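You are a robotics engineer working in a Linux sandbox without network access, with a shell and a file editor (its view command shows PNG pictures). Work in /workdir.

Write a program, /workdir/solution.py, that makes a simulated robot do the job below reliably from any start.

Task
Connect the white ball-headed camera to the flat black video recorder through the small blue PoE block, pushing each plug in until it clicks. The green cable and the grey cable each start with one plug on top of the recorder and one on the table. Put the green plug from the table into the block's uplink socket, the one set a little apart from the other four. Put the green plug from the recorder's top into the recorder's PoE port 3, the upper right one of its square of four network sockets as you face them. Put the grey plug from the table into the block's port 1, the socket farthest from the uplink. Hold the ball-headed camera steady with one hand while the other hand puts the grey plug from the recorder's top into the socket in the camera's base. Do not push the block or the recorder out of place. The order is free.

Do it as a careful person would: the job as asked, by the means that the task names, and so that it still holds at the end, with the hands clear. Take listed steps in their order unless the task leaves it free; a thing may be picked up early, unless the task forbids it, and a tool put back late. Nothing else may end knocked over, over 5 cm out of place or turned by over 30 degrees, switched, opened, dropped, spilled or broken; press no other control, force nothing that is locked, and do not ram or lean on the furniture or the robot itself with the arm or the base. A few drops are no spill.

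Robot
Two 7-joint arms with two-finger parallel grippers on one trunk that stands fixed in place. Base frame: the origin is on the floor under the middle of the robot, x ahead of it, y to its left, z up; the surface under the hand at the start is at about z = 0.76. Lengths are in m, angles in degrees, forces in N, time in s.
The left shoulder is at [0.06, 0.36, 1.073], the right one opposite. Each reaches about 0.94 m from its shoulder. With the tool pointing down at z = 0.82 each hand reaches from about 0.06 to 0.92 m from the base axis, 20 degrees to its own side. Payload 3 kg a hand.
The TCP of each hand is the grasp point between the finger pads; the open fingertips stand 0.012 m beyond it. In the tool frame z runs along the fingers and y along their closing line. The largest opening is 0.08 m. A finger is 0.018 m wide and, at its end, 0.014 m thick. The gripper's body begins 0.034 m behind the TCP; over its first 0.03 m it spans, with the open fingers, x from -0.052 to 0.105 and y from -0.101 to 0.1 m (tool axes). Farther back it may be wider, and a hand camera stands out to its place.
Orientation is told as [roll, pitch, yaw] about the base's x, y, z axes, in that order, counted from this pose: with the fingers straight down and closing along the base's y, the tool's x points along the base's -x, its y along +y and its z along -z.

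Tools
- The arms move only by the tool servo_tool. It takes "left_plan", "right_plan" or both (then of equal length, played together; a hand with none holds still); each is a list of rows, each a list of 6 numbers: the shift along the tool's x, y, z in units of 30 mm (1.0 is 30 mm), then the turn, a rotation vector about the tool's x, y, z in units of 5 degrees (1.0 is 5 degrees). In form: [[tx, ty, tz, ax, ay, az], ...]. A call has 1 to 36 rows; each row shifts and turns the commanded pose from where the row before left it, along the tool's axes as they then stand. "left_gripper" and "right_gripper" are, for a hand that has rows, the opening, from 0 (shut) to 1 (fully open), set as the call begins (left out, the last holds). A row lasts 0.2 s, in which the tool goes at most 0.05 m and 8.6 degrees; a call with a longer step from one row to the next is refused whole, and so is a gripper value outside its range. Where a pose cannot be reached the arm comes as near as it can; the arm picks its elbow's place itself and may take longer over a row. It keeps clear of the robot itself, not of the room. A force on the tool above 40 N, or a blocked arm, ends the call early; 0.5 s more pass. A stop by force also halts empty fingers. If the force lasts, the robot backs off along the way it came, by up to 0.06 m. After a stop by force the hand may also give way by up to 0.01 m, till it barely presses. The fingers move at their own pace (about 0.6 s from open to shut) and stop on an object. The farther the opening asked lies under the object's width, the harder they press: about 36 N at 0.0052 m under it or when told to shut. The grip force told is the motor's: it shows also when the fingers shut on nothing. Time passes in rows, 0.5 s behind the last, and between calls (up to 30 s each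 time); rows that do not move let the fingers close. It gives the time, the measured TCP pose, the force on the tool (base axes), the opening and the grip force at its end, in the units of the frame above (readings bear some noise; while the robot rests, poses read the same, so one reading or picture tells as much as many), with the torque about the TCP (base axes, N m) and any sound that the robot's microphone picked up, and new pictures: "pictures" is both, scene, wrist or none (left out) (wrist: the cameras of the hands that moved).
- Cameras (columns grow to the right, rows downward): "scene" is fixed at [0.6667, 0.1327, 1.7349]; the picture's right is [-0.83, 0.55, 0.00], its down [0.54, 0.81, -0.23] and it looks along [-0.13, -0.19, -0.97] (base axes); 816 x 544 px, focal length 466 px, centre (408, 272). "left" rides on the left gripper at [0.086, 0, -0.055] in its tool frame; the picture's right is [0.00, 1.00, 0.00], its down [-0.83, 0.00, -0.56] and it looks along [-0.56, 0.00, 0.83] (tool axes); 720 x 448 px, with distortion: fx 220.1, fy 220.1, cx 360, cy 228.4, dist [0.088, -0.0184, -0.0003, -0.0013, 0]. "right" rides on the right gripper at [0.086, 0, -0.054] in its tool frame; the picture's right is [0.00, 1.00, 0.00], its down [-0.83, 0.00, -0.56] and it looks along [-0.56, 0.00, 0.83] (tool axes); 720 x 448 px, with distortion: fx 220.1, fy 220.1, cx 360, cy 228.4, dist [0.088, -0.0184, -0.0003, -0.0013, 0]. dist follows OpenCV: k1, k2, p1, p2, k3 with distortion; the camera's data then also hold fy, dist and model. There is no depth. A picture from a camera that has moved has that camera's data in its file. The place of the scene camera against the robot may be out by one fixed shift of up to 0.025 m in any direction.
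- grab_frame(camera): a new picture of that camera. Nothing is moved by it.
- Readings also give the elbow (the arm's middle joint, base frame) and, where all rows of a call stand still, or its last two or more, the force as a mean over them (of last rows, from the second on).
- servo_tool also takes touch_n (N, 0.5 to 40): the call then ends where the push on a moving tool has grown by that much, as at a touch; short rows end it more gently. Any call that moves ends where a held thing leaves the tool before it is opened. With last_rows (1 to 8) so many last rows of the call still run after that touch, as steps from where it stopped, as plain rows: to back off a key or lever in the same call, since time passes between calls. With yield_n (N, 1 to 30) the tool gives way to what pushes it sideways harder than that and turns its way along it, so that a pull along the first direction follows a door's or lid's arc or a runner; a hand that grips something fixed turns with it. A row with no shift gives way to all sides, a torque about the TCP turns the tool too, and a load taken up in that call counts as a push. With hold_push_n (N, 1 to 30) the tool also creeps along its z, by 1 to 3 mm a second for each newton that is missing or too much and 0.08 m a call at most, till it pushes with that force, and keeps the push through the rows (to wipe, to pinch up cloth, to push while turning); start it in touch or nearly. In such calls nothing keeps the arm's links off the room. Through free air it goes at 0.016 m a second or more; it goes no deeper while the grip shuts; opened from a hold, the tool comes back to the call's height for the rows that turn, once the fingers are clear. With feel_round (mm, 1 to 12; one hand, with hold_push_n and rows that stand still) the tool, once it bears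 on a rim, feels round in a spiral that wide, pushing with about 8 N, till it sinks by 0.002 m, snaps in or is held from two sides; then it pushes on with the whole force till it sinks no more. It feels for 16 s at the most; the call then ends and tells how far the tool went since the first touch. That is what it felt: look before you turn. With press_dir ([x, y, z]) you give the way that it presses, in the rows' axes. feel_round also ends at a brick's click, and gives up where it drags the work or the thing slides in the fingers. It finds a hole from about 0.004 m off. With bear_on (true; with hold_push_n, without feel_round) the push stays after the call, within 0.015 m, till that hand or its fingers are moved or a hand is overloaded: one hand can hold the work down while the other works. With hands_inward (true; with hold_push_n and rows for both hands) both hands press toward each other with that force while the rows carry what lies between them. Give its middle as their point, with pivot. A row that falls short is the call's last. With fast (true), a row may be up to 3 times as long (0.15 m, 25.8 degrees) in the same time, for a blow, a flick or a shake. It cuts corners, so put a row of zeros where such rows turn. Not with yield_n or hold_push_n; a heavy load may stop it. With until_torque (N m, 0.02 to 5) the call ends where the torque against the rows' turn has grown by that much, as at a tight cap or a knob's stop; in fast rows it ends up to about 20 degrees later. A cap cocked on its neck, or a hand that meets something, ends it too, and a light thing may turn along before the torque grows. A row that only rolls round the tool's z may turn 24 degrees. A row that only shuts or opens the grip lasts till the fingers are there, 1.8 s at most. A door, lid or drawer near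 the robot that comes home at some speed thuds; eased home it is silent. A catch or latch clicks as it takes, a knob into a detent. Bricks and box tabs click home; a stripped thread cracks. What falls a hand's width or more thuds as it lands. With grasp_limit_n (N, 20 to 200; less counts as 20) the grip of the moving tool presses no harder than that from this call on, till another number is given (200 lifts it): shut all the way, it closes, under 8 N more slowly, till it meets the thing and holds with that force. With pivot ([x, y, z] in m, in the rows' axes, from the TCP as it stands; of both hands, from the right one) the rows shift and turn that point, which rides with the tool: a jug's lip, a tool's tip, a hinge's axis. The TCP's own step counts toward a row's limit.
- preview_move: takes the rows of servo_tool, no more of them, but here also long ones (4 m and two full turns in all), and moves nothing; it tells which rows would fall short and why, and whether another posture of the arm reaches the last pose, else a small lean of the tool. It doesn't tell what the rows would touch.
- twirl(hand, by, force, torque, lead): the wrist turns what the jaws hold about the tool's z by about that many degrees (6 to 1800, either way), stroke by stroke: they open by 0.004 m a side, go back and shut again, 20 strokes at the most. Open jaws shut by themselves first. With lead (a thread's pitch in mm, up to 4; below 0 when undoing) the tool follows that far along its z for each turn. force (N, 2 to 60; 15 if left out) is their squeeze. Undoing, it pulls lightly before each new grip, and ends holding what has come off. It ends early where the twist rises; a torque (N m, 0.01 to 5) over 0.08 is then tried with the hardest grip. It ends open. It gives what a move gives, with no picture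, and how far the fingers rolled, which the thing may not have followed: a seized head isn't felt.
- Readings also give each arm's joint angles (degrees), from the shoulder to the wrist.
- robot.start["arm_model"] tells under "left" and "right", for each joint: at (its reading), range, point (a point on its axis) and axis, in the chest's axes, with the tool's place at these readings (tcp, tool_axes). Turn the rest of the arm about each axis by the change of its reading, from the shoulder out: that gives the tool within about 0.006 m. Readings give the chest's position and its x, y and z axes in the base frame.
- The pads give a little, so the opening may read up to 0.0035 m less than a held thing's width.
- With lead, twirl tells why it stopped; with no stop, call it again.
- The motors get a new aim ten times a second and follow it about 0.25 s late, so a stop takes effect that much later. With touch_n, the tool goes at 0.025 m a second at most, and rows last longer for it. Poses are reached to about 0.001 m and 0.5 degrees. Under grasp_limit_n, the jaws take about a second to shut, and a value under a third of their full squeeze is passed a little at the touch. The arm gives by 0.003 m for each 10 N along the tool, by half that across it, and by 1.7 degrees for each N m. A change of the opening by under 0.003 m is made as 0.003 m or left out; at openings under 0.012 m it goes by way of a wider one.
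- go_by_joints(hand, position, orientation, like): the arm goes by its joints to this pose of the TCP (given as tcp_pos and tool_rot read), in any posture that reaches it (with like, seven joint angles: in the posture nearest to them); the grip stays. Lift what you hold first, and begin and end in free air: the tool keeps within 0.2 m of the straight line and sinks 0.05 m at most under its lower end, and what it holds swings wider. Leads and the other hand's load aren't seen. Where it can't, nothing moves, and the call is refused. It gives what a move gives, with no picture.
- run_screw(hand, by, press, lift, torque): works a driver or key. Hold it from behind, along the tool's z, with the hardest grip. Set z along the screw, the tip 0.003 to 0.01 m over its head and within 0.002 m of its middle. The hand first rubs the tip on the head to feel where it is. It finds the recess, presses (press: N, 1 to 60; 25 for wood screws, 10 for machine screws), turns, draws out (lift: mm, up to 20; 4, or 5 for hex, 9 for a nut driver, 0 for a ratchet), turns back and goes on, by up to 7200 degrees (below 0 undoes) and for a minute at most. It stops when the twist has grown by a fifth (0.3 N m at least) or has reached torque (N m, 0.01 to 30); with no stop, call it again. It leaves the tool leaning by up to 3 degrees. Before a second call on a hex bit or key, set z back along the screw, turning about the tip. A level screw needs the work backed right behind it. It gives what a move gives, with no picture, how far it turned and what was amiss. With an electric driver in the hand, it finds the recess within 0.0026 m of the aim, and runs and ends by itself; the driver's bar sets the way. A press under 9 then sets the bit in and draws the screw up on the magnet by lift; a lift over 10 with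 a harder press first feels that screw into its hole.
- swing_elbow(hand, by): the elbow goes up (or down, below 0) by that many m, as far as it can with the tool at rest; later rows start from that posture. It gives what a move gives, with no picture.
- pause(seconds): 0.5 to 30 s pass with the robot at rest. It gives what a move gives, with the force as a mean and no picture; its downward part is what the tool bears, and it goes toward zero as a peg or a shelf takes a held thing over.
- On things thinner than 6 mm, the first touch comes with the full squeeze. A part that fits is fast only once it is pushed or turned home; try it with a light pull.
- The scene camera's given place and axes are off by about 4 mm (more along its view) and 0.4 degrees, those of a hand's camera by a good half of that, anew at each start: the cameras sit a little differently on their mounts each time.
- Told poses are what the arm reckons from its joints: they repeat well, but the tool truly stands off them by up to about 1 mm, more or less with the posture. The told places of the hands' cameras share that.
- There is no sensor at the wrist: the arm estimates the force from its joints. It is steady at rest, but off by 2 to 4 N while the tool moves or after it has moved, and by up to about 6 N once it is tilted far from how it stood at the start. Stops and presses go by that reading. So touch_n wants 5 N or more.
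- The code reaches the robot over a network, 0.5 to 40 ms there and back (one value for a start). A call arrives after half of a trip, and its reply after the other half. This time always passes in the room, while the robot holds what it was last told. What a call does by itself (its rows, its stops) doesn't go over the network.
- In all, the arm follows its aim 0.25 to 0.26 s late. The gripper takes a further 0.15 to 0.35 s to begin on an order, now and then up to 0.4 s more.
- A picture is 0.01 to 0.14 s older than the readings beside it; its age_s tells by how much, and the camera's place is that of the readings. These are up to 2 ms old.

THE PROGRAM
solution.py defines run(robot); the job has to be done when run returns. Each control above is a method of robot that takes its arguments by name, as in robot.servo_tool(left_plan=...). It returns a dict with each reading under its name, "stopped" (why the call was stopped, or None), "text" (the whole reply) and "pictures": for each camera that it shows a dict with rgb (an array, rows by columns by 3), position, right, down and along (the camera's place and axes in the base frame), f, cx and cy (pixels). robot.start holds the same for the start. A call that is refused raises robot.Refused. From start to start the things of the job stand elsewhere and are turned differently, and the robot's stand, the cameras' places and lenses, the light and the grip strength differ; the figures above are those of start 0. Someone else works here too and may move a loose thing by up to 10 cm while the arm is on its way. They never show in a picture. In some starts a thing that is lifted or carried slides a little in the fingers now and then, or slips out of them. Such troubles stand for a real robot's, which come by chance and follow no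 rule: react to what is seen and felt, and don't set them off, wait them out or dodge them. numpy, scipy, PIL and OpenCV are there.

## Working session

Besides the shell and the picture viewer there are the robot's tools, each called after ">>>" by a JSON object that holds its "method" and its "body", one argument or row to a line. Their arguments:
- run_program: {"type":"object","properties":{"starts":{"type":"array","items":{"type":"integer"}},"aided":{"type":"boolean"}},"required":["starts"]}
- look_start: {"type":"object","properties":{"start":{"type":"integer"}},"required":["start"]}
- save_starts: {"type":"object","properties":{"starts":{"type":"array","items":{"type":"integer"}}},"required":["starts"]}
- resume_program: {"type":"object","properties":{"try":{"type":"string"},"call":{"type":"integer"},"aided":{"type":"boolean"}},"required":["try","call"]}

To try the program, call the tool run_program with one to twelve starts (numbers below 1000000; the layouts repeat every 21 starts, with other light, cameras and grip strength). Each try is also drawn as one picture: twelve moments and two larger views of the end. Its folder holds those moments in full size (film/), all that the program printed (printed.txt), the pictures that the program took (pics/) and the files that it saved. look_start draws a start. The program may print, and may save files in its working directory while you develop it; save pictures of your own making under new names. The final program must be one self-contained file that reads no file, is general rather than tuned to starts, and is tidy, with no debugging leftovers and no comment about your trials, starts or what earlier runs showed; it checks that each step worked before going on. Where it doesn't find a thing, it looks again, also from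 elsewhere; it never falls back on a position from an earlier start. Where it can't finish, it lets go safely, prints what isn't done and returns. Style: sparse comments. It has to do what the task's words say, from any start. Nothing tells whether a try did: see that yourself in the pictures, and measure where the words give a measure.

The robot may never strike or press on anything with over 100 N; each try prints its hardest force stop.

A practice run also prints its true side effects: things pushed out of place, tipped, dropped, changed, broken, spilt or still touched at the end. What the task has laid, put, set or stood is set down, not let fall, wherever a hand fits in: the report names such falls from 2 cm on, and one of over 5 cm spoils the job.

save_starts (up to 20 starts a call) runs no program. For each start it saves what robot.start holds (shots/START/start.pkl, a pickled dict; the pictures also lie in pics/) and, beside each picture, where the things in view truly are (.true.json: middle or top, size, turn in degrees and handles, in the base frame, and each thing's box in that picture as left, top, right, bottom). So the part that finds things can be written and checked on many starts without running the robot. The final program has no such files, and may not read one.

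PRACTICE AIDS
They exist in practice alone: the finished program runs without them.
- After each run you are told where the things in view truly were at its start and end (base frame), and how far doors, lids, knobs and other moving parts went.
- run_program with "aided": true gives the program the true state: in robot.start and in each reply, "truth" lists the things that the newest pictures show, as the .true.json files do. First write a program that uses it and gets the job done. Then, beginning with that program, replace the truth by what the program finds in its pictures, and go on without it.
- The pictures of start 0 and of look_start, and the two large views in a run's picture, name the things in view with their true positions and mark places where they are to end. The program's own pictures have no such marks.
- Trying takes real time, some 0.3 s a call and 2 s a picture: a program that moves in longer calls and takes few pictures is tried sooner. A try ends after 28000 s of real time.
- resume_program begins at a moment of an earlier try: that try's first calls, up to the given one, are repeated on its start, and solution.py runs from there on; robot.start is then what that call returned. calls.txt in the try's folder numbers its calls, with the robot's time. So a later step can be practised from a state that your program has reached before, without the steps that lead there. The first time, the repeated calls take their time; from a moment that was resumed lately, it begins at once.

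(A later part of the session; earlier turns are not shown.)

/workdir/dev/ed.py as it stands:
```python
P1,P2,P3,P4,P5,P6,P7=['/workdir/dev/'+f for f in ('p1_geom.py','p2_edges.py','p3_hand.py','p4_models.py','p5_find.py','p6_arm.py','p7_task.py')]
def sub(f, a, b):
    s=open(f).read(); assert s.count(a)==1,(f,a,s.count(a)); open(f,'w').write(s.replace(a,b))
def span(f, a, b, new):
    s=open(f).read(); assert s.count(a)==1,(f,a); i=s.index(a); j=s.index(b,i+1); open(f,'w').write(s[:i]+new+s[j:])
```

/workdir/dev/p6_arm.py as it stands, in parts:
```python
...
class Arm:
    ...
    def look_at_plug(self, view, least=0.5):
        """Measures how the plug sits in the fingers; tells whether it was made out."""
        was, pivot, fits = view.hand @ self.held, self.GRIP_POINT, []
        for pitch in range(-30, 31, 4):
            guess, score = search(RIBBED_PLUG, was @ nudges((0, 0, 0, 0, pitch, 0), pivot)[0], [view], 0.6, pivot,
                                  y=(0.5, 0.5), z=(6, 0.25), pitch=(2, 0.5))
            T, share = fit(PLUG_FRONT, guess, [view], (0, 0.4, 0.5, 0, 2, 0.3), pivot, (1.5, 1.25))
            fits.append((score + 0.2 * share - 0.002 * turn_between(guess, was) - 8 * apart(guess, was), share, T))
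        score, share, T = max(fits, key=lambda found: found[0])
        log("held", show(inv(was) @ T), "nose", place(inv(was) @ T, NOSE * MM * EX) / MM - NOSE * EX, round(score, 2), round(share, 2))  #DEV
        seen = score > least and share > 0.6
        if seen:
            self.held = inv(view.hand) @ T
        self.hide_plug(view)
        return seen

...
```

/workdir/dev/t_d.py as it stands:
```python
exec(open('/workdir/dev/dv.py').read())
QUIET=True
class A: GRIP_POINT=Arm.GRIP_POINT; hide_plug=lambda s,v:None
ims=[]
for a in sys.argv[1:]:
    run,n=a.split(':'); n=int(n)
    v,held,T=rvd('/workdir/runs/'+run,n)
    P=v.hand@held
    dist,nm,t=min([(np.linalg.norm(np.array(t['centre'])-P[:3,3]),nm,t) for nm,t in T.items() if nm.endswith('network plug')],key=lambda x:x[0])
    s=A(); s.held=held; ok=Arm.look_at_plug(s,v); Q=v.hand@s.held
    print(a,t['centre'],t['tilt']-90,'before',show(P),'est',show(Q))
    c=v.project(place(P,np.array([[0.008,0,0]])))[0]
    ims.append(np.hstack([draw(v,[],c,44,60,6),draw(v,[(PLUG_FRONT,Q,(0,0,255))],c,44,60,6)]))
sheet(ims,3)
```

```bash
cd /workdir; cat dev/p4_models.py dev/p5_find.py; cat dev/build.py
```

```text
# ---------------------------------------------------------------- the things

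TABLE = 0.76
RECORDER_HEIGHT = 0.047
PLUG_HEIGHT = 0.005


def outline(x0, x1, y0, y1, z, pieces):
    return (edge((x0, y0 + 3, z), (x0, y1 - 3, z), EX + EZ, pieces) + edge((x1, y0 + 3, z), (x1, y1 - 3, z), -EX, pieces)
            + edge((x0 + 3, y0, z), (x1 - 3, y0, z), EY, pieces) + edge((x0 + 3, y1, z), (x1 - 3, y1, z), -EY, pieces))


def ring(centre, radius, axis, lift=0.0, pieces=28):
    axis = axis / np.linalg.norm(axis)
    u = np.cross(axis, EY + 0.01 * EX)
    u /= np.linalg.norm(u)
    turn = np.linspace(0, 2 * np.pi, pieces + 1)[:, None]
    out = np.cos(turn) * u + np.sin(turn) * np.cross(axis, u)
    points = np.array(centre) + radius * out
    return [(points[i], points[i + 1], lift * axis - (out[i] + out[i + 1]) / 2) for i in range(pieces)]


def hole(half, top, bottom):
    return (mirrored(edge((0, half, bottom + 0.8), (0, half, 1.5), EY))
            + edge((0, -2.5, top), (0, 2.5, top), EZ) + edge((0, -5, bottom), (0, 5, bottom), -EZ, 2))


def rim(half, top, bottom):
    return (mirrored(edge((0, half, -5), (0, half, 5), -EY, 2))
            + edge((0, -6.5, top), (0, 6.5, top), -EZ, 2) + edge((0, -6.5, bottom), (0, 6.5, bottom), EZ, 2))


def set_at(edges, where, up=1):
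    flip = np.array([1, 1, up])
    return [(a * flip + where, b * flip + where, bright * flip) for a, b, bright in edges]


class TurretShape(Solid):
    BASE, BASE_TOP, BALL, BALL_HEIGHT, MOUTH, HOUSING = 48.5, 22.8, 36.5, 51.5, -62.8, 14.1
    margin, depth = 1.2, 110.0

    def __init__(self):
        x, y, z = self.MOUTH, self.HOUSING, self.BASE_TOP
        super().__init__(ring((0, 0, z), self.BASE, EZ, -1) + ring((0, 0, 0), self.BASE, EZ, 1) + mirrored(
            edge((x, y, z), (-47, y, z), -EY - EZ, 2) + edge((x, y, 0), (-47, y, 0), EZ - EY, 2)
            + edge((x, y, 1), (x, y, z - 1), EX - EY, 3)
            + edge((x, 0, z), (x, y - 1, z), EX - EZ, 2) + edge((x, 0, 0), (x, y - 1, 0), EX + EZ, 2)))
        self.size = 48

    def holds(self, x, y, z):
        base = (np.hypot(x, y) < self.BASE) | (x > self.MOUTH) & (x < 0) & (abs(y) < self.HOUSING)
        ball = x ** 2 + y ** 2 + (z - self.BALL_HEIGHT) ** 2 < self.BALL ** 2
        lens = (x + 18) ** 2 + y ** 2 + (z - self.BALL_HEIGHT - 6) ** 2 < 27 ** 2
        return base & (z > 0) & (z < self.BASE_TOP) | ball | lens


class TurretBody(TurretShape):
    """The outline of base and ball, and the rim of the dark lens barrel."""
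    CENTRE, AXIS = TurretShape.BALL_HEIGHT * EZ, np.array([-0.955, 0, 0.297])

    def creases(self, eye):
        way = eye - self.CENTRE
        near = self.BALL ** 2 / (way @ way)
        ball = ring(self.CENTRE + near * way, self.BALL * np.sqrt(1 - near), way, 0, 20)
        return np.concatenate([self.edges / MM, ball])

    def seen(self, T, view):
        way = place(inv(T), view.camera[:3, 3]) / MM - self.CENTRE
        way /= np.linalg.norm(way)
        lip, root = (np.array(ring(self.CENTRE + d * self.AXIS, 21.3, self.AXIS, 0, 16)) * [[1], [1], [-1]] for d in (36, 29.6))
        lip = lip[(lip[:, 2] @ way < 0) & (self.AXIS @ way > 0.2)]
        root = root[(root[:, 2] @ way > 0) & ((root[:, 0] - self.CENTRE) @ way > 0.25 * self.BALL)]
        return np.concatenate([super().seen(T, view), lip * MM, root * MM])


class TurretFront(TurretShape):
    """The base's outline together with the socket."""

    def __init__(self):
        super().__init__()
        x, y, z = self.MOUTH, self.HOUSING, self.BASE_TOP
        self.marks = np.array(set_at(HOLE, TURRET_SOCKET) * 2 + edge((x, 1 - y, z), (x, y - 1, z), EZ, 4)) * MM

    def seen(self, T, view):
        return np.concatenate([super().seen(T, view), self.marks])


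class PlugFront(Solid):
    """The nose, the latch, the boot's front edge and its label's rim, as they show between the fingers."""

    def __init__(self):
        def top(x, y):
            return x, y, self.latch(x)
        super().__init__(mirrored(
            edge((10, 5.8, 2.7), (22, 5.8, 2.7), -EY - EZ) + edge((22.5, 3.7, 2.7), (22.5, 5.4, 2.7), -EX - EZ)
            + edge(top(22.5, 0), top(22.5, 2.7), -EX - EZ) * 2 + edge(top(13, 3.05), top(22, 3.05), -EY - EZ)
            + edge((22.5, 3.05, 3), top(22.5, 3.05), -EX - EY)
            + edge(top(4.5, 0), top(4.5, 1.4), EX - EZ) * 2 + edge(top(12.5, 2), top(12.5, 3), EX - EZ)
            + edge((12.5, 3.05, 4), top(12.5, 3.05), EX - EY) + edge((4.5, 1.6, 6), top(4.5, 1.6), EX - EY)))
        self.label = np.array(edge((-6.5, -3.4, 4.95), (-6.5, 3.4, 4.95), EX + EZ, 2)
                              + edge((-8.5, -3.4, 4.7), (-8.5, 3.4, 4.7), -EX - EZ, 2)) * MM
        self.boot = np.array(edge((1, -5.5, 4.65), (1, 5.5, 4.65), EX + EZ, 2)) * MM
        self.size = 10

    def seen(self, T, view):
        x, _, z = place(inv(T), view.camera[:3, 3])
        mirrors = z < -0.29 * x
        return np.concatenate([super().seen(T, view), self.label] + ([] if mirrors else [self.boot]))

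    @staticmethod
    def latch(x):
        return 4.3 + 0.16 * (22.5 - x)

    def holds(self, x, y, z):
        y = abs(y)
        latch = (z < self.latch(x)) & ((x > 12.5) & (y < 3.05) | (x > 4.5) & (y < 1.6))
        return (x > -11) & (x < 22.5) & (z > -5) & ((x < 2) & (y < 6.7) & (z < 5) | (y < 5.8) & (z < 2.7) | latch)


class RibbedPlug(PlugFront):
    """With the grooves behind the boot, which tell a slide from a turn."""
    grooves = np.array([e for x in (-13.3, -15.65, -17.95, -20.1, -22.7) for side in (-1, 1) for e in edge(
        (x + 0.55 * side, -2, 6.55 + 0.16 * x), (x + 0.55 * side, 2, 6.55 + 0.16 * x), side * EX)]) * MM

    def seen(self, T, view):
        return np.concatenate([super().seen(T, view), self.grooves])


HOLE = hole(6.2, 5.55, -4.8)
MOUTH = Model(mirrored(edge((0, 6.2, -1), (0, 6.2, 2), EY) + edge((0, 0, 5.55), (0, 2.5, 5.55), EZ)
                       + edge((0, 3.9, 2.8), (0, 5.7, 2.8), EZ) + edge((0, 3.3, 3.2), (0, 3.3, 5.1), EY)))
NOSE = 22.5
PLUG = Model(mirrored(
    edge((6, 5.8, 2.7), (21, 5.8, 2.7), -EY, 3) + edge((-9, 6.75, 3.5), (1, 6.75, 3.5), -EY, 2)
    + edge((-12, 5.5, 1), (-22, 3.9, 0), -EY, 2) + edge((-24, 2.75, 0), (-30, 2.75, 0), -EY)
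    + edge((NOSE, 3.7, 2.7), (NOSE, 5.4, 2.7), -EX - EZ) + edge((NOSE, 0, 4.3), (NOSE, 2.6, 4.3), -EX - EZ)))
PLUG_FRONT, RIBBED_PLUG = PlugFront(), RibbedPlug()
PLUG_BOXES = (((-30, -6.5, -5), (4, 6.5, 5.5)), ((0, -6.3, -4), (NOSE, 6.3, 3.3)),
              ((4, -3.6, 0), (NOSE, 3.6, 5)), ((4, -2.2, 0), (6, 2.2, 7.8)))

UPLINK, BLOCK_PORT_1 = (-40, -43, 14.4), (-40, 47, 14.4)
BLOCK_TOP = outline(-40, 39, -63, 63, 30, 8)
BLOCK_FACE = Model(edge((-40, -60, 30), (-40, 60, 30), EZ, 8) + [
    e for y in (-43, -13, 7, 27, 47) for e in set_at(rim(8.15, 6.85, -6.85) + HOLE, (-40, y, 14.4))])

RECORDER_PORT_3 = (-143, 129, 31.2)
RECORDER_TOP = outline(-142.5, 142.5, -187.5, 187.5, 47, 20)
RECORDER_FACE = Model(set_at(
    [e for y in (0, 17) for z, up in ((0, 1), (-13.8, -1)) for e in set_at(HOLE, (0, y, z), up)]
    + edge((0, 25.2, -19), (0, 25.2, 5), -EY, 3) + edge((0, -8.2, -19), (0, -8.2, 5), EY, 3)
    + edge((0, -7, -20.4), (0, 24, -20.4), EZ, 3) + edge((0, -7, 6.6), (0, 24, 6.6), -EZ, 3)
    + edge((0, -70, 15), (0, 55, 15), EZ, 8) + edge((0, -70, -27.7), (0, 55, -27.7), EZ, 8)
    + edge((0, 55, -23), (0, 55, 10), -EY, 3), RECORDER_PORT_3))

TURRET_SOCKET = (TurretShape.MOUTH, 0, 10.5)


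# ---------------------------------------------------------------- finding

def scan(edges, views, z, yaws, step, count, favour_near=0):
    """The places on the table where the pictures, laid out on the plane at z, best match a flat outline."""
    xs, ys = np.arange(0.3, 1.12, step), np.arange(-0.62, 0.62, step)
    grid = np.stack(np.meshgrid(xs, ys, [z], indexing="ij"), -1)[:, :, 0]
    field, weight = 0, 0
    for view in views:
        uv = view.project(grid)
        flat = cv2.GaussianBlur(np.sqrt(sample(view.grey, uv) + 10), (0, 0), 0.8)
        g = np.dstack([cv2.Sobel(flat, -1, 0, 1), cv2.Sobel(flat, -1, 1, 0)]) / 8
        g /= cv2.dilate(np.linalg.norm(g, axis=2), np.ones((5, 5)))[..., None] + 0.1
        free = cv2.erode(sample(view.free, uv), np.ones((5, 5)))
        free *= (np.linalg.norm(grid - view.camera[:3, 3], axis=2).astype(np.float32) / 0.75) ** -favour_near
        field, weight = field + g * free[..., None], weight + free
    field = field / (weight[..., None] + 1)
    edges = np.array(edges)[:, :, :2]
    points = np.concatenate([edges[:, 0] * (1 - t) + edges[:, 1] * t for t in (0.17, 0.5, 0.83)]) * MM / step
    normals = np.tile(edges[:, 2] / np.linalg.norm(edges[:, 2], axis=1, keepdims=True), (3, 1))
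    half = int(np.linalg.norm(points, axis=1).max()) + 2
    scores = []
    for yaw in yaws:
        R = pose(yaw=yaw)[:2, :2]
        kernel = np.zeros((2 * half + 1, 2 * half + 1, 2), np.float32)
        np.add.at(kernel, tuple(np.round(points @ R.T).astype(int).T + half), normals @ R.T / len(points))
        scores.append(sum(cv2.filter2D(field[..., k], -1, kernel[..., k], borderType=cv2.BORDER_CONSTANT) for k in (0, 1)))
    best, turn = np.max(scores, 0), np.argmax(scores, 0)
    peaks = np.argwhere(best >= cv2.dilate(best, np.ones((min(half, 15),) * 2)))
    peaks = peaks[np.argsort(-best[tuple(peaks.T)])[:count]]
    return [pose((xs[i], ys[j], z), yaws[turn[i, j]]) for i, j in peaks]


def tint(points, views):
    """The typical colour at these points, with the white of the fingers as (1, 1, 1)."""
    seen = []
    for view in views:
        uv = view.project(points)
        seen.append((sample(view.rgb, uv) / view.white)[sample(view.free, uv) > 0.99])
    seen = np.concatenate(seen)
    return np.median(seen, 0) + 0.01 if len(seen) > 3 else np.zeros(3)


def patch(x, y, z):
    return np.array(list(itertools.product(np.linspace(-x, x, 5), np.linspace(-y, y, 5), [z]))) * MM


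class Device:
    """A thing with sockets. Its pose has the origin on the table under its middle."""
    turns = (0,)
    least_lean, best_lean, press = 4, 14, 0.0
    pose = None

    def socket(self, where):
        return self.pose @ pose(np.array(where) * MM)

    def overlap(self, points, margin):
        """How far the points must rise to pass over the thing."""
        x, y, z = np.abs(place(inv(self.pose), points)).T / MM
        return max((((x < a + margin) & (y < b + margin)) * (h + margin - z)).max() for a, b, h in self.bulk) * MM

    def find(self, views):
        """Looks over the whole table."""
        span = (3 * self.step / MM, 0.6 * self.step / MM)
        guesses = [raised(T, -self.height) for T in scan(self.top, views, TABLE + self.height, self.yaws, self.step, 12)]
        guesses = [T for T in guesses if self.looks_right(tint(place(T, self.patch), views))]
        guesses = [search(self.body, T @ pose(yaw=turn), views, 1.0, x=span, y=span) for T in guesses for turn in self.turns]
        guesses = [(guess, 0.0) for guess, _ in sorted(guesses, key=lambda g: -g[1])[:3]]
        best, found = self.least, None
        for guess, trust in guesses + [(self.pose, 0.05)] * (self.pose is not None):
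            guess = pose((*guess[:2, 3], TABLE), heading(guess))
            for x, y, yaw in ((3, 3, 5), (45, 12, 0), (3, 3, 3)):
                guess, _ = search(self.body, guess, views, 0.8, x=(x, 1), y=(y, 1), yaw=(yaw, 1))
            T, _ = fit(self.body, guess, views, (4, 4, 1, 0, 0, 3))
            score = agreement(self.body, T[None], views, 1.0)[0] + trust
            if score > best:
                best, found = score, T
        log("find", self.name, show(found), round(best, 2))  #DEV
        if found is not None:
            self.pose = found
        return found is not None

    def track(self, views, where, reach, turn):
        """Measures the pose anew from close pictures, if the socket is within reach (mm) of where it was."""
        step = max(reach / 8, 0.5)
        guess = pose((*self.pose[:2, 3], TABLE), heading(self.pose))
        guess, _ = search(self.face, guess, views, 0.5 + step / 2, where,
                          x=(reach, 2 * step), y=(reach, step), z=(2, step), yaw=(turn, 2))
        T, share = fit(self.face, guess, views, (2, 2, 1, 0.15, 0.15, 1.5), where)
        log("track", self.name, show(T @ pose(np.array(where) * MM)), round(share, 2), len(views))  #DEV
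        if share > 0.5:
            self.pose = T
        return share > 0.5

    def centre(self, view, where):
        """Corrects the socket's place across the line of sight from the picture that also shows the plug."""
        T, share = fit(MOUTH, self.socket(where), [view], (0, 0.6, 0.6, 0, 0, 0), reaches=(1.75, 1.25))
        log("centre", show(inv(self.socket(where)) @ T)[1:3], round(share, 2))  #DEV
        if share > 0.5:
            self.pose = T @ pose(-np.array(where) * MM)

    def pushed(self, arm, where):
        """Follows the thing as a plug shoves it; a heavy or held one stays put."""


class Block(Device):
    name, height, step, least, yaws = "PoE block", 0.03, 0.003, 0.5, np.arange(-90, 90, 4)
    top, body, face, patch = BLOCK_TOP, Model(BLOCK_TOP), BLOCK_FACE, patch(30, 50, 30)
    bulk = [(40, 63, 30)]
    press = 0.7

    @staticmethod
    def looks_right(c):
        return c[2] > 1.08 * c[0]

    def pushed(self, arm, where):
        view = arm.look()
        arm.hide_plug(view)
        guess, _ = search(self.face, self.pose, [view], 0.5, where, x=(8, 1), y=(2, 0.5), yaw=(4, 1))
        self.pose, _ = fit(self.face, guess, [view], (2, 1, 0.15, 0, 0, 1.5), where)


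class Recorder(Device):
    name, height, step, least, yaws = "recorder", RECORDER_HEIGHT, 0.005, 0.36, np.arange(-90, 90, 2)
    top, body, face, patch = RECORDER_TOP, Model(RECORDER_TOP), RECORDER_FACE, patch(120, 160, 47)
    bulk = [(143, 188, 47)]

    @staticmethod
    def looks_right(c):
        return 0.6 * c.max() < c.min() and c.max() < 0.7 and c[2] < c[0]

    def under(self, T):
        x, y, _ = place(inv(self.pose), T[:3, 3])
        return abs(x) < 0.1425 and abs(y) < 0.1875


class Turret(Device):
    name, height, step, least, yaws, turns = "camera", 0.015, 0.003, 0.6, [0], range(0, 360, 12)
    top, body, face, patch = ring((0, 0, 0), TurretShape.BASE, EZ), TurretBody(), TurretFront(), patch(20, 20, 40)
    bulk = [(38, 34, 90), (62, 48, 23)]
    least_lean, best_lean = 15, 20

    @staticmethod
    def looks_right(c):
        return c.min() > 0.5


def plug_colour(T, view):
    boot = np.array([(x, y, 4) for x in (-9, -6, -3) for y in (-4, 4)] + [(-14, 0, 3), (-18, 0, 3)]) * MM
    c = tint(place(T, boot), [view])
    if c[1] > 1.1 * max(c[0], c[2]):
        return "green"
    return "grey" if c.min() > max(0.7 * c.max(), 0.45) else None


def green_light(view, points):
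    """The brightness in the channel in which both kinds of cord stand out."""
    return np.sqrt(sample(view.rgb, view.project(points))[..., 1] + 10)


def plug_likeness(T, view):
    """The correlation of the picture with a bright plug that has a white nose and a cord."""
    x, y = np.meshgrid(np.arange(-42, 36.1, 1.5), np.arange(-12, 12.1))
    half = np.interp(x, (-23, -12, -10, 2, 3), (2.8, 5.3, 6.7, 6.7, 6))
    shape = np.clip(np.minimum(half - abs(y), NOSE + 0.5 - x) / 3 + 0.5, 0, 1)
    points = place(T, np.dstack([x, y, np.full_like(x, 2)]) * MM)
    light = green_light(view, points)
    used = (sample(view.free, view.project(points)) > 0.99) & (x >= -30)
    nose = tint(place(shifted(T, 0.014), patch(5, 3, 3)), [view])
    cord = np.median(np.ptp(light[:, x[0] < -28], axis=0))
    if used.mean() < 0.6 or nose[1] > 1.28 * nose[0] or cord < 0.3 * np.ptp(light):
        return 0.0
    return np.corrcoef(shape[used], light[used])[0, 1]


def fit_plug(guess, views, reach, turn):
    """The plug's pose, a score up to 1 and its colour, from the nearest picture that shows the place."""
    view = min(views, key=lambda view: apart(view.camera, guess) - sample(view.free, view.project(guess[None, :3, 3]))[0])
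    guess, _ = search(PLUG, guess, [view], 0.8, x=(reach, 1), y=(reach, 1), yaw=(turn, 2.5))
    T, _ = fit(PLUG, guess, [view], (2, 2, 0.5, 0, 0, 4))
    return T, (plug_likeness(T, view) + agreement(PLUG, T[None], [view], 0.6)[0]) / 2, plug_colour(T, view)


def find_plugs(views, recorder):
    """Pose, score and colour of what looks like a plug on the table or on the recorder."""
    found = []
    for z in (TABLE + PLUG_HEIGHT, TABLE + RECORDER_HEIGHT + PLUG_HEIGHT):
        on_top = z > TABLE + RECORDER_HEIGHT
        for guess in scan(PLUG.edges / MM, views, z + 0.003, np.arange(0, 360, 10), 0.0016, 30, favour_near=12):
            if recorder.under(guess) == on_top:
                found.append(fit_plug(raised(guess, -0.003), views, 4, 10))
    for T, score, colour in found: colour and score > 0.7 and log("plug", colour, show(T), round(score, 2))  #DEV
    return found


def trace_cord(plug, view):
    """Poses along the cord behind a lying plug, at those places where nothing else lies beside it."""
    probe = np.array([[(x, y, 0) for x in range(-18, -2, 3)] for y in (0, -5.5, 5.5)]) * MM
    sides = np.array([(0, side * y, 0) for side in (-1, 1) for y in range(10, 32, 2)]) * MM
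    T, cord = raised(shifted(plug, -0.02), -0.002), []
    for _ in range(30):
        ways = [T @ pose(yaw=turn) for turn in range(-30, 31, 3)]
        light = green_light(view, np.array([place(way, probe) for way in ways])).mean(2)
        ridge = light[:, 0] - light[:, 1:].mean(1)
        if ridge.max() < 1.0:
            break
        T = shifted(ways[ridge.argmax()], -0.008)
        if np.ptp(green_light(view, place(T, sides))) < 0.7 * ridge.max():
            cord.append(T)
    return cord


import glob, sys
parts = [open(f).read() for f in sorted(glob.glob('/workdir/dev/p[0-9]_*.py'))]
if 'final' in sys.argv:
    text = ''.join(l for l in ''.join(parts).splitlines(True) if not l.rstrip().endswith('#DEV'))
else:
    extra = [open('/workdir/dev/' + a).read() for a in sys.argv[1:]]
    text = parts[0] + open('/workdir/dev/devlog.py').read() + ''.join(parts[1:]) + '\n\n'.join([''] + extra)
compile(text, 'solution.py', 'exec')
open('/workdir/solution.py', 'w').write(text)
print(len(text.splitlines()), 'lines')
```

```bash
cd /workdir; cat dev/t_h3.py | head -60; python3 dev/t_d.py 028_start109:4 028_start109:5 028_start109:6 028_start109:7 2>&1 | tail -8
```

```text
import pickle,numpy as np
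np.set_printoptions(precision=2,suppress=True,linewidth=200)
R=pickle.load(open('/tmp/h2.pkl','rb'))
slid=np.array([abs(r[2]-r[4])>3 for r in R]); print(len(R),slid.sum())
def ev(key,show=False):
    E=[]
    for r in R:
        o=r[6]; k=key(o).argmax(); ok=o[k,4]>0.7
        e=(o[k,8] if ok else r[4])-r[2]; E.append((abs(e)>3,ok))
        if show and abs(e)>3: print('   ',r[0],r[1],'true',r[2],r[3],'before',round(r[4],1),round(r[5],1),'elev',r[7],'est',o[k,[8,9,4,5]],'alt',o[np.abs(o[:,8]-r[2]).argmin(),[8,9,4,5]])
    E=np.array(E); return 'bad slid',int((E[slid,0]&E[slid,1]).sum()),'unseen',int((E[slid,0]&~E[slid,1]).sum()),'bad still',int(E[~slid,0].sum()),'ok',E[:,1].mean().round(3)
if __name__=='__main__':
  for a,b in ((.003,.012),(.002,.008),(.001,.006),(.001,.003),(0,0)):
    print(a,b,'search',ev(lambda o:o[:,0]-a*o[:,1]-b*o[:,2]),'\n    fit',ev(lambda o:o[:,5]-a*o[:,6]-b*o[:,7]),'\n    both',ev(lambda o:o[:,5]+0.15*o[:,4]-a*o[:,6]-b*o[:,7]))
028_start109:4 [0.82, 0.18, 0.765] 1 before [819.73 179.82 765.31   0.13  -0.    -0.  ] est [819.73 179.83 765.41   0.14   1.71  -0.  ]
028_start109:5 [0.89, 0.183, 0.81] 0 before [889.02 182.81 810.26   0.04   0.11  -0.  ] est [889.02 182.81 810.26   0.04   0.11  -0.  ]
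028_start109:6 [0.89, 0.232, 0.81] 0 before [889.72 232.61 809.96   0.04   0.11  -0.  ] est [889.72 232.61 809.96   0.04   0.11  -0.  ]
028_start109:7 [0.901, 0.209, 0.773] 0 before [899.92 208.71 773.46   0.04   0.11  -0.  ] est [899.92 208.71 773.46   0.04   0.11  -0.  ]
```

View /workdir/view/a.png

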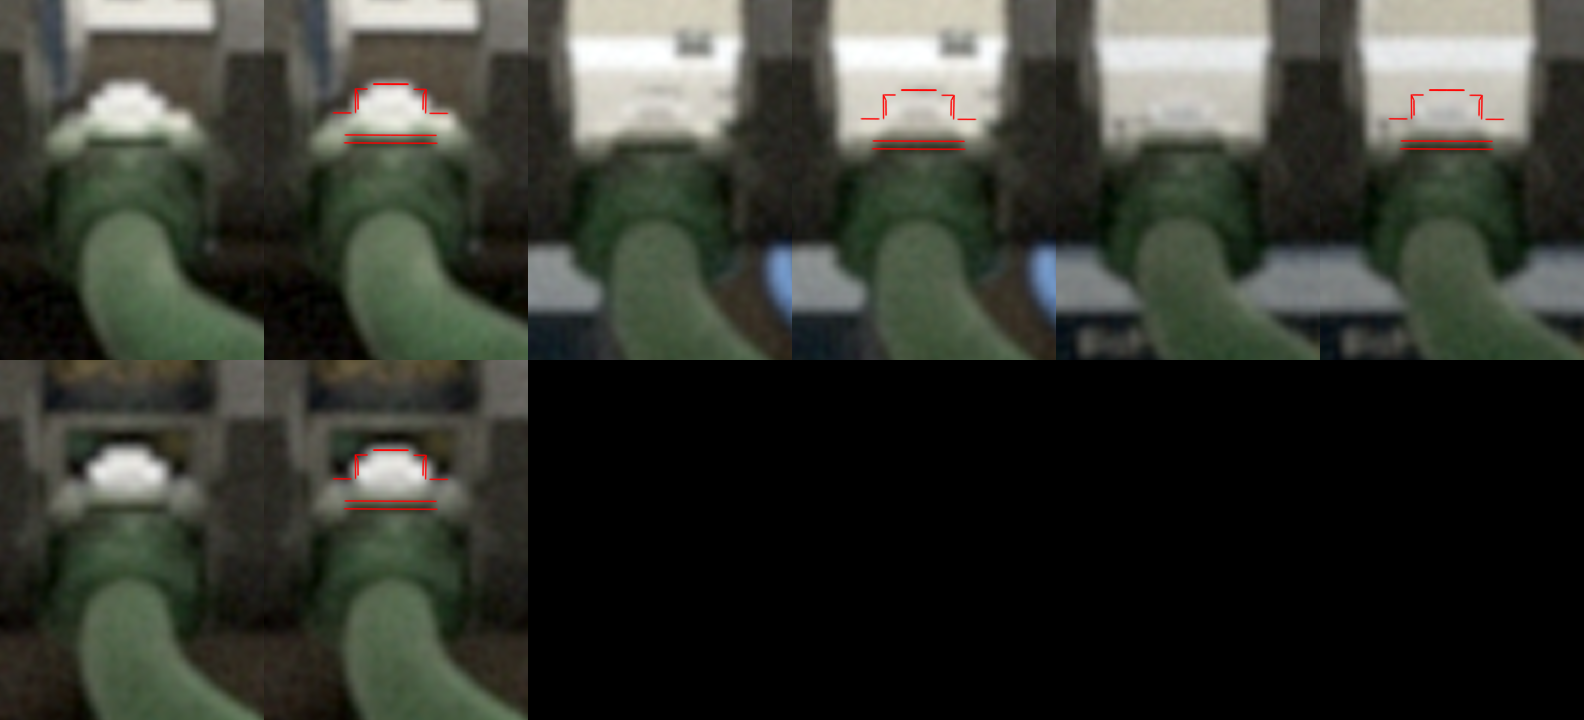

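```bash
cd /workdir; python3 - <<'E'
exec(open('/workdir/dev/ed.py').read())
sub(P6,"seen = score > least and share > 0.6","seen = score > least and share > least + 0.1")
E
python3 dev/build.py; cp dev/p*.py dev/bak/
```

```text
1231 lines
```

>>> {"method": "run_program", "body": {
  "starts": [110,111,112,113,114,115,116,117,118,119,126,127],
  "aided": true
}}

```text
start 110: the program ran to its end; ended at 236 s after 124 calls; force stops 0; side effects: none; picture: runs/029_start110/film.png
truly, at the start (base frame, m): second green network plug middle [0.77, 0.23, 0.765], turned -90.0 degrees; poe block uplink port middle [0.893, 0.259, 0.774], turned -90.0 degrees; first green network plug middle [0.741, -0.256, 0.813], turned -55.0 degrees; third poe port middle [0.675, -0.194, 0.791], turned -55.0 degrees; second grey network plug middle [0.741, 0.34, 0.765], turned -90.0 degrees; first poe block port middle [0.893, 0.349, 0.774], turned -90.0 degrees; turret camera middle [0.671, 0.086, 0.776], turned -103.0 degrees; first grey network plug middle [0.72, -0.13, 0.812], turned -90.0 degrees; turret camera network port middle [0.628, 0.096, 0.771], turned -103.0 degrees; grey network cable middle [0.611, -0.099, 0.772]; first grey network plug latch middle [0.734, -0.13, 0.816], turned to -0.0 degrees (shut 0.0, open 8.0); first green network plug latch middle [0.752, -0.248, 0.819], turned to -0.0 degrees (shut 0.0, open 8.0); turret camera head middle [0.678, 0.084, 0.817], turned to -0.0 degrees (shut 0.0, open 60.0); recorder poe adapter lead middle [0.591, 0.417, 0.765]; camera adapter lead middle [0.638, 0.427, 0.771]; recorder poe power plug middle [0.55, 0.46, 0.765], turned 180.0 degrees
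truly, at the end (base frame, m): second green network plug middle [0.876, 0.259, 0.773], turned -90.0 degrees; first green network plug middle [0.661, -0.204, 0.79], turned -55.0 degrees; third poe port middle [0.675, -0.194, 0.791], turned -55.0 degrees; second grey network plug middle [0.877, 0.349, 0.773], turned -90.0 degrees; turret camera middle [0.672, 0.086, 0.776], turned -103.0 degrees; first grey network plug middle [0.611, 0.1, 0.77], turned -103.0 degrees; recorder poe power plug middle [0.55, 0.46, 0.765], turned 180.0 degrees; recorder poe adapter lead middle [0.591, 0.417, 0.765]; first left outlet switch middle [0.586, 0.59, 0.801], turned to 12.0 degrees (shut -12.0, open 12.0); camera adapter lead middle [0.638, 0.427, 0.771]; recorder poe adapter middle [0.63, 0.574, 0.809], turned -90.0 degrees; camera power plug middle [0.72, 0.44, 0.765], turned 180.0 degrees; camera lead splitter middle [0.405, -0.71, 0.765], turned -90.0 degrees; second left outlet switch middle [0.726, 0.59, 0.801], turned to 12.0 degrees (shut -12.0, open 12.0); camera power lead middle [0.398, -0.731, 0.766]; camera network lead middle [0.37, -0.73, 0.771]
truly, parts that move: first grey network plug latch turns from 0 (shut) to 8 (open) degrees: -0 at the start, -0 to -0 on the way, -0 at the end; first green network plug latch turns from 0 (shut) to 8 (open) degrees: -0 at the start, -0 to 4.5 on the way, -0 at the end; turret camera head turns from 0 (shut) to 60 (open) degrees: -0 at the start, -0 to 0.2 on the way, 0.1 at the end; second grey network plug latch turns from 0 (shut) to 8 (open) degrees: -0 at the start, -0 to -0 on the way, -0 at the end; second green network plug latch turns from 0 (shut) to 8 (open) degrees: -0 at the start, -0 to -0 on the way, -0 at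 the end; first blue network plug latch turns from 0 (shut) to 8 (open) degrees: -0 at the start, -0 to -0 on the way, -0 at the end; second blue network plug latch turns from 0 (shut) to 8 (open) degrees: -0 at the start, -0 to -0 on the way, -0 at the end; first left outlet switch turns from -12 (shut) to 12 (open) degrees: 12 at the start, 12 to 12 on the way, 12 at the end

start 111: the program ran to its end; ended at 240 s after 123 calls; force stops 0; side effects: none; picture: runs/029_start111/film.png
truly, at the start (base frame, m): second green network plug middle [0.72, 0.23, 0.765], turned -90.0 degrees; poe block uplink port middle [0.843, 0.259, 0.774], turned -90.0 degrees; first green network plug middle [0.692, -0.256, 0.813], turned -55.0 degrees; second grey network plug middle [0.69, 0.34, 0.765], turned -90.0 degrees; first poe block port middle [0.843, 0.349, 0.774], turned -90.0 degrees; turret camera middle [0.61, 0.07, 0.776], turned -90.0 degrees; first grey network plug middle [0.67, -0.13, 0.812], turned -90.0 degrees; turret camera network port middle [0.566, 0.07, 0.771], turned -90.0 degrees; first grey network plug latch middle [0.684, -0.13, 0.816], turned to -0.0 degrees (shut 0.0, open 8.0); camera adapter lead middle [0.59, 0.423, 0.771]; recorder poe adapter lead middle [0.541, 0.418, 0.765]; first green network plug latch middle [0.702, -0.248, 0.818], turned to -0.0 degrees (shut 0.0, open 8.0); recorder poe power plug middle [0.5, 0.46, 0.765], turned 180.0 degrees; camera power plug middle [0.67, 0.44, 0.765], turned 180.0 degrees; second grey network plug latch middle [0.704, 0.34, 0.77], turned to -0.0 degrees (shut 0.0, open 8.0); recorder poe adapter middle [0.58, 0.574, 0.809], turned -90.0 degrees
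truly, at the end (base frame, m): second green network plug middle [0.825, 0.259, 0.773], turned -90.0 degrees; poe block uplink port middle [0.843, 0.259, 0.774], turned -90.0 degrees; first green network plug middle [0.611, -0.204, 0.79], turned -55.0 degrees; third poe port middle [0.625, -0.194, 0.791], turned -55.0 degrees; second grey network plug middle [0.825, 0.349, 0.773], turned -90.0 degrees; turret camera middle [0.61, 0.07, 0.776], turned -90.0 degrees; first grey network plug middle [0.548, 0.07, 0.77], turned -90.0 degrees; turret camera network port middle [0.566, 0.07, 0.771], turned -90.0 degrees; recorder poe power plug middle [0.5, 0.46, 0.765], turned 180.0 degrees; recorder poe adapter lead middle [0.541, 0.418, 0.765]; camera adapter lead middle [0.59, 0.423, 0.771]; recorder poe adapter middle [0.58, 0.574, 0.809], turned -90.0 degrees; first left outlet switch middle [0.536, 0.59, 0.801], turned to 12.0 degrees (shut -12.0, open 12.0); camera power plug middle [0.67, 0.44, 0.765], turned 180.0 degrees; alarm input terminal block middle [0.743, -0.393, 0.791], turned -55.0 degrees; alarm output terminal block middle [0.743, -0.393, 0.777], turned -55.0 degrees
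truly, parts that move: first grey network plug latch turns from 0 (shut) to 8 (open) degrees: -0 at the start, -0 to -0 on the way, -0 at the end; first green network plug latch turns from 0 (shut) to 8 (open) degrees: -0 at the start, -0 to -0 on the way, -0 at the end; second grey network plug latch turns from 0 (shut) to 8 (open) degrees: -0 at the start, -0 to -0 on the way, -0 at the end; turret camera head turns from 0 (shut) to 60 (open) degrees: -0 at the start, -0.2 to 0.2 on the way, -0.2 at the end; second green network plug latch turns from 0 (shut) to 8 (open) degrees: -0 at the start, -0 to -0 on the way, -0 at the end; first blue network plug latch turns from 0 (shut) to 8 (open) degrees: -0 at the start, -0 to -0 on the way, -0 at the end; second blue network plug latch turns from 0 (shut) to 8 (open) degrees: -0 at the start, -0 to -0 on the way, -0 at the end; first left outlet switch turns from -12 (shut) to 12 (open) degrees: 12 at the start, 12 to 12 on the way, 12 at the end

start 112: the program ran to its end; ended at 239 s after 123 calls; force stops 0; side effects: none; picture: runs/029_start112/film.png
truly, at the start (base frame, m): second green network plug middle [0.77, 0.28, 0.765], turned -90.0 degrees; poe block uplink port middle [0.893, 0.309, 0.774], turned -90.0 degrees; first green network plug middle [0.742, -0.206, 0.813], turned -55.0 degrees; third poe port middle [0.675, -0.144, 0.791], turned -55.0 degrees; second grey network plug middle [0.74, 0.39, 0.765], turned -90.0 degrees; first poe block port middle [0.893, 0.399, 0.774], turned -90.0 degrees; turret camera middle [0.66, 0.12, 0.776], turned -90.0 degrees; first grey network plug middle [0.72, -0.08, 0.812], turned -90.0 degrees; turret camera network port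 middle [0.616, 0.12, 0.771], turned -90.0 degrees; recorder poe adapter lead middle [0.591, 0.468, 0.765]; recorder poe power plug middle [0.55, 0.51, 0.765], turned 180.0 degrees; camera adapter lead middle [0.64, 0.473, 0.771]; first green network plug latch middle [0.752, -0.198, 0.818], turned to -0.0 degrees (shut 0.0, open 8.0); first grey network plug latch middle [0.734, -0.08, 0.816], turned to -0.0 degrees (shut 0.0, open 8.0); recorder poe adapter middle [0.63, 0.624, 0.809], turned -90.0 degrees; second grey network plug latch middle [0.754, 0.39, 0.77], turned to -0.0 degrees (shut 0.0, open 8.0)
truly, at the end (base frame, m): second green network plug middle [0.878, 0.309, 0.773], turned -91.0 degrees; first green network plug middle [0.661, -0.154, 0.79], turned -55.0 degrees; third poe port middle [0.675, -0.144, 0.791], turned -55.0 degrees; second grey network plug middle [0.879, 0.399, 0.773], turned -91.0 degrees; turret camera middle [0.661, 0.12, 0.776], turned -90.0 degrees; first grey network plug middle [0.599, 0.12, 0.77], turned -90.0 degrees; turret camera network port middle [0.616, 0.12, 0.771], turned -90.0 degrees; recorder poe power plug middle [0.55, 0.51, 0.765], turned 180.0 degrees; recorder poe adapter lead middle [0.591, 0.468, 0.765]; camera adapter lead middle [0.64, 0.473, 0.771]; first left outlet switch middle [0.586, 0.64, 0.801], turned to 12.0 degrees (shut -12.0, open 12.0); recorder poe adapter middle [0.63, 0.624, 0.809], turned -90.0 degrees; camera lead splitter middle [0.405, -0.66, 0.765], turned -90.0 degrees; camera power lead middle [0.398, -0.681, 0.766]; camera network lead middle [0.37, -0.68, 0.771]; camera power plug middle [0.72, 0.49, 0.765], turned 180.0 degrees
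truly, parts that move: first green network plug latch turns from 0 (shut) to 8 (open) degrees: -0 at the start, -0 to -0 on the way, -0 at the end; first grey network plug latch turns from 0 (shut) to 8 (open) degrees: -0 at the start, -0 to -0 on the way, -0 at the end; second grey network plug latch turns from 0 (shut) to 8 (open) degrees: -0 at the start, -0 to -0 on the way, -0 at the end; turret camera head turns from 0 (shut) to 60 (open) degrees: -0 at the start, -0.2 to -0 on the way, -0.1 at the end; second green network plug latch turns from 0 (shut) to 8 (open) degrees: -0 at the start, -0 to -0 on the way, -0 at the end; second blue network plug latch turns from 0 (shut) to 8 (open) degrees: -0 at the start, -0 to -0 on the way, -0 at the end; first blue network plug latch turns from 0 (shut) to 8 (open) degrees: -0 at the start, -0 to -0 on the way, -0 at the end; second left outlet switch turns from -12 (shut) to 12 (open) degrees: 12 at the start, 12 to 12 on the way, 12 at the end

start 113: the program ran to its end; ended at 598 s after 247 calls; force stops 0; side effects: grey plug a was dropped, not set down; grey plug a was not pressed home; picture: runs/029_start113/film.png
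truly, at the start (base frame, m): second green network plug middle [0.72, 0.13, 0.765], turned -90.0 degrees; poe block uplink port middle [0.843, 0.159, 0.774], turned -90.0 degrees; first green network plug middle [0.692, -0.356, 0.813], turned -55.0 degrees; second grey network plug middle [0.69, 0.24, 0.765], turned -90.0 degrees; first poe block port middle [0.843, 0.249, 0.774], turned -90.0 degrees; turret camera middle [0.625, -0.01, 0.776], turned -163.0 degrees; first grey network plug middle [0.67, -0.23, 0.812], turned -90.0 degrees; turret camera network port middle [0.612, 0.033, 0.771], turned -163.0 degrees; recorder poe adapter lead middle [0.541, 0.317, 0.765]; camera adapter lead middle [0.582, 0.327, 0.771]; recorder poe power plug middle [0.5, 0.36, 0.765], turned 180.0 degrees; recorder poe adapter middle [0.58, 0.474, 0.809], turned -90.0 degrees; camera power plug middle [0.67, 0.34, 0.765], turned 180.0 degrees; second grey network plug latch middle [0.704, 0.24, 0.77], turned to -0.0 degrees (shut 0.0, open 8.0); first left outlet switch middle [0.536, 0.49, 0.801], turned to 12.0 degrees (shut -12.0, open 12.0); grey network cable middle [0.556, -0.192, 0.769]
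truly, at the end (base frame, m): second green network plug middle [0.827, 0.159, 0.773], turned -91.0 degrees; poe block uplink port middle [0.844, 0.159, 0.774], turned -91.0 degrees; first green network plug middle [0.61, -0.304, 0.79], turned -55.0 degrees; third poe port middle [0.625, -0.294, 0.791], turned -55.0 degrees; second grey network plug middle [0.827, 0.249, 0.773], turned -91.0 degrees; first poe block port middle [0.845, 0.249, 0.774], turned -91.0 degrees; turret camera middle [0.625, -0.01, 0.776], turned -163.0 degrees; first grey network plug middle [0.624, 0.109, 0.777], turned 6.0 degrees; turret camera network port middle [0.612, 0.033, 0.771], turned -163.0 degrees; first left outlet switch middle [0.536, 0.49, 0.801], turned to 12.0 degrees (shut -12.0, open 12.0); recorder poe adapter middle [0.58, 0.474, 0.809], turned -90.0 degrees; recorder poe power plug middle [0.5, 0.36, 0.765], turned 180.0 degrees; recorder poe adapter lead middle [0.541, 0.317, 0.765]; camera adapter lead middle [0.582, 0.327, 0.771]; second left outlet switch middle [0.676, 0.49, 0.801], turned to 12.0 degrees (shut -12.0, open 12.0); camera power plug middle [0.67, 0.34, 0.765], turned 180.0 degrees
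truly, parts that move: second grey network plug latch turns from 0 (shut) to 8 (open) degrees: -0 at the start, -0 to -0 on the way, -0 at the end; first left outlet switch turns from -12 (shut) to 12 (open) degrees: 12 at the start, 12 to 12 on the way, 12 at the end; second green network plug latch turns from 0 (shut) to 8 (open) degrees: -0 at the start, -0 to -0 on the way, -0 at the end; turret camera head turns from 0 (shut) to 60 (open) degrees: -0 at the start, -0 to -0 on the way, -0 at the end; first blue network plug latch turns from 0 (shut) to 8 (open) degrees: -0 at the start, -0 to -0 on the way, -0 at the end; first grey network plug latch turns from 0 (shut) to 8 (open) degrees: -0 at the start, -0 to -0 on the way, -0 at the end; first green network plug latch turns from 0 (shut) to 8 (open) degrees: -0 at the start, -0 to -0 on the way, -0 at the end; second blue network plug latch turns from 0 (shut) to 8 (open) degrees: -0 at the start, -0 to -0 on the way, -0 at the end
Trouble with the grey plug from the recorder in the camera: the camera is no longer where it was.
Trouble with the grey plug from the recorder in the camera: the plug or its socket was not found.
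Trouble with the grey plug from the recorder in the camera: the plug or its socket was not found.
Trouble with the grey plug from the recorder in the camera: the plug or its socket was not found.
Trouble with the grey plug from the recorder in the camera: the plug or its socket was not found.
Trouble with the grey plug from the recorder in the camera: the plug or its socket was not found.
Trouble with the grey plug from the recorder in the camera: the plug or its socket was not found.
Trouble with the grey plug from the recorder in the camera: the plug or its socket was not found.
NOT done: the grey plug from the recorder in the camera

start 114: the program ran to its end; ended at 237 s after 123 calls; force stops 0; side effects: none; picture: runs/029_start114/film.png
truly, at the start (base frame, m): second green network plug middle [0.77, 0.18, 0.765], turned -90.0 degrees; poe block uplink port middle [0.893, 0.209, 0.774], turned -90.0 degrees; first green network plug middle [0.742, -0.306, 0.813], turned -55.0 degrees; third poe port middle [0.675, -0.244, 0.791], turned -55.0 degrees; second grey network plug middle [0.74, 0.29, 0.765], turned -90.0 degrees; first poe block port middle [0.893, 0.299, 0.774], turned -90.0 degrees; turret camera middle [0.66, 0.02, 0.776], turned -90.0 degrees; first grey network plug middle [0.72, -0.18, 0.812], turned -90.0 degrees; turret camera network port middle [0.616, 0.02, 0.771], turned -90.0 degrees; first grey network plug latch middle [0.733, -0.18, 0.816], turned to -0.0 degrees (shut 0.0, open 8.0); first green network plug latch middle [0.752, -0.298, 0.818], turned to -0.0 degrees (shut 0.0, open 8.0); recorder poe adapter lead middle [0.591, 0.367, 0.765]; camera adapter lead middle [0.64, 0.373, 0.771];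 recorder poe power plug middle [0.55, 0.41, 0.765], turned 180.0 degrees; second grey network plug latch middle [0.754, 0.29, 0.77], turned to -0.0 degrees (shut 0.0, open 8.0); camera power plug middle [0.72, 0.39, 0.765], turned 180.0 degrees
truly, at the end (base frame, m): second green network plug middle [0.876, 0.209, 0.773], turned -90.0 degrees; first green network plug middle [0.66, -0.254, 0.79], turned -55.0 degrees; third poe port middle [0.675, -0.244, 0.791], turned -55.0 degrees; second grey network plug middle [0.876, 0.299, 0.773], turned -90.0 degrees; first poe block port middle [0.894, 0.299, 0.774], turned -90.0 degrees; turret camera middle [0.66, 0.02, 0.776], turned -90.0 degrees; first grey network plug middle [0.598, 0.02, 0.77], turned -90.0 degrees; turret camera network port middle [0.616, 0.02, 0.771], turned -90.0 degrees; recorder poe adapter lead middle [0.591, 0.367, 0.765]; camera adapter lead middle [0.64, 0.373, 0.771]; alarm input terminal block middle [0.793, -0.443, 0.791], turned -55.0 degrees; alarm output terminal block middle [0.793, -0.443, 0.777], turned -55.0 degrees; camera lead splitter middle [0.405, -0.76, 0.765], turned -90.0 degrees; camera power lead middle [0.398, -0.781, 0.766]; camera network lead middle [0.37, -0.78, 0.771]; recorder power switch middle [0.821, -0.471, 0.778], turned to -12.0 degrees (shut -12.0, open 12.0)
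truly, parts that move: first grey network plug latch turns from 0 (shut) to 8 (open) degrees: -0 at the start, -0 to -0 on the way, -0 at the end; first green network plug latch turns from 0 (shut) to 8 (open) degrees: -0 at the start, -0 to -0 on the way, -0 at the end; second grey network plug latch turns from 0 (shut) to 8 (open) degrees: -0 at the start, -0 to -0 on the way, -0 at the end; turret camera head turns from 0 (shut) to 60 (open) degrees: -0 at the start, -0.3 to -0 on the way, -0.3 at the end; second green network plug latch turns from 0 (shut) to 8 (open) degrees: -0 at the start, -0 to -0 on the way, -0 at the end; first blue network plug latch turns from 0 (shut) to 8 (open) degrees: -0 at the start, -0 to -0 on the way, -0 at the end; second blue network plug latch turns from 0 (shut) to 8 (open) degrees: -0 at the start, -0 to -0 on the way, -0 at the end; first left outlet switch turns from -12 (shut) to 12 (open) degrees: 12 at the start, 12 to 12 on the way, 12 at the end

start 115: the program ran to its end; ended at 234 s after 123 calls; force stops 0; side effects: none; picture: runs/029_start115/film.png
truly, at the start (base frame, m): second green network plug middle [0.72, 0.23, 0.765], turned -90.0 degrees; poe block uplink port middle [0.843, 0.259, 0.774], turned -90.0 degrees; first green network plug middle [0.692, -0.256, 0.813], turned -55.0 degrees; third poe port middle [0.625, -0.194, 0.791], turned -55.0 degrees; second grey network plug middle [0.69, 0.34, 0.765], turned -90.0 degrees; first poe block port middle [0.843, 0.349, 0.774], turned -90.0 degrees; turret camera middle [0.635, 0.083, 0.776], turned -81.0 degrees; first grey network plug middle [0.67, -0.13, 0.812], turned -90.0 degrees; turret camera network port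 middle [0.591, 0.077, 0.771], turned -81.0 degrees; grey network cable middle [0.559, -0.095, 0.769]; first grey network plug latch middle [0.684, -0.13, 0.816], turned to -0.0 degrees (shut 0.0, open 8.0); first green network plug latch middle [0.702, -0.248, 0.819], turned to -0.0 degrees (shut 0.0, open 8.0); recorder poe adapter lead middle [0.541, 0.417, 0.765]; camera adapter lead middle [0.585, 0.427, 0.771]; recorder poe power plug middle [0.5, 0.46, 0.765], turned 180.0 degrees; second grey network plug latch middle [0.704, 0.34, 0.77], turned to -0.0 degrees (shut 0.0, open 8.0)
truly, at the end (base frame, m): second green network plug middle [0.827, 0.258, 0.773], turned -90.0 degrees; first green network plug middle [0.611, -0.204, 0.79], turned -55.0 degrees; third poe port middle [0.625, -0.194, 0.791], turned -55.0 degrees; second grey network plug middle [0.827, 0.348, 0.773], turned -90.0 degrees; turret camera middle [0.635, 0.084, 0.776], turned -82.0 degrees; first grey network plug middle [0.574, 0.075, 0.77], turned -82.0 degrees; turret camera network port middle [0.591, 0.078, 0.771], turned -82.0 degrees; recorder poe adapter lead middle [0.541, 0.417, 0.765]; camera adapter lead middle [0.585, 0.427, 0.771]; camera power plug middle [0.67, 0.44, 0.766], turned 180.0 degrees; alarm input terminal block middle [0.743, -0.393, 0.791], turned -55.0 degrees; alarm output terminal block middle [0.743, -0.393, 0.777], turned -55.0 degrees; recorder power plug middle [0.7, -0.59, 0.765], turned 0.0 degrees; camera lead splitter middle [0.355, -0.71, 0.765], turned -90.0 degrees; recorder power switch middle [0.771, -0.421, 0.778], turned to -12.0 degrees (shut -12.0, open 12.0); camera power lead middle [0.348, -0.731, 0.766]
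truly, parts that move: first grey network plug latch turns from 0 (shut) to 8 (open) degrees: -0 at the start, -0 to -0 on the way, -0 at the end; first green network plug latch turns from 0 (shut) to 8 (open) degrees: -0 at the start, -0 to -0 on the way, -0 at the end; second grey network plug latch turns from 0 (shut) to 8 (open) degrees: -0 at the start, -0 to -0 on the way, -0 at the end; turret camera head turns from 0 (shut) to 60 (open) degrees: -0 at the start, -0 to -0 on the way, 0 at the end; first blue network plug latch turns from 0 (shut) to 8 (open) degrees: -0 at the start, -0 to -0 on the way, -0 at the end; second green network plug latch turns from 0 (shut) to 8 (open) degrees: -0 at the start, -0 to -0 on the way, -0 at the end; second blue network plug latch turns from 0 (shut) to 8 (open) degrees: -0 at the start, -0 to -0 on the way, -0 at the end; recorder power switch turns from -12 (shut) to 12 (open) degrees: -12 at the start, -12 to -12 on the way, -12 at the end

start 116: the program ran to its end; ended at 234 s after 123 calls; force stops 0; side effects: none; picture: runs/029_start116/film.png
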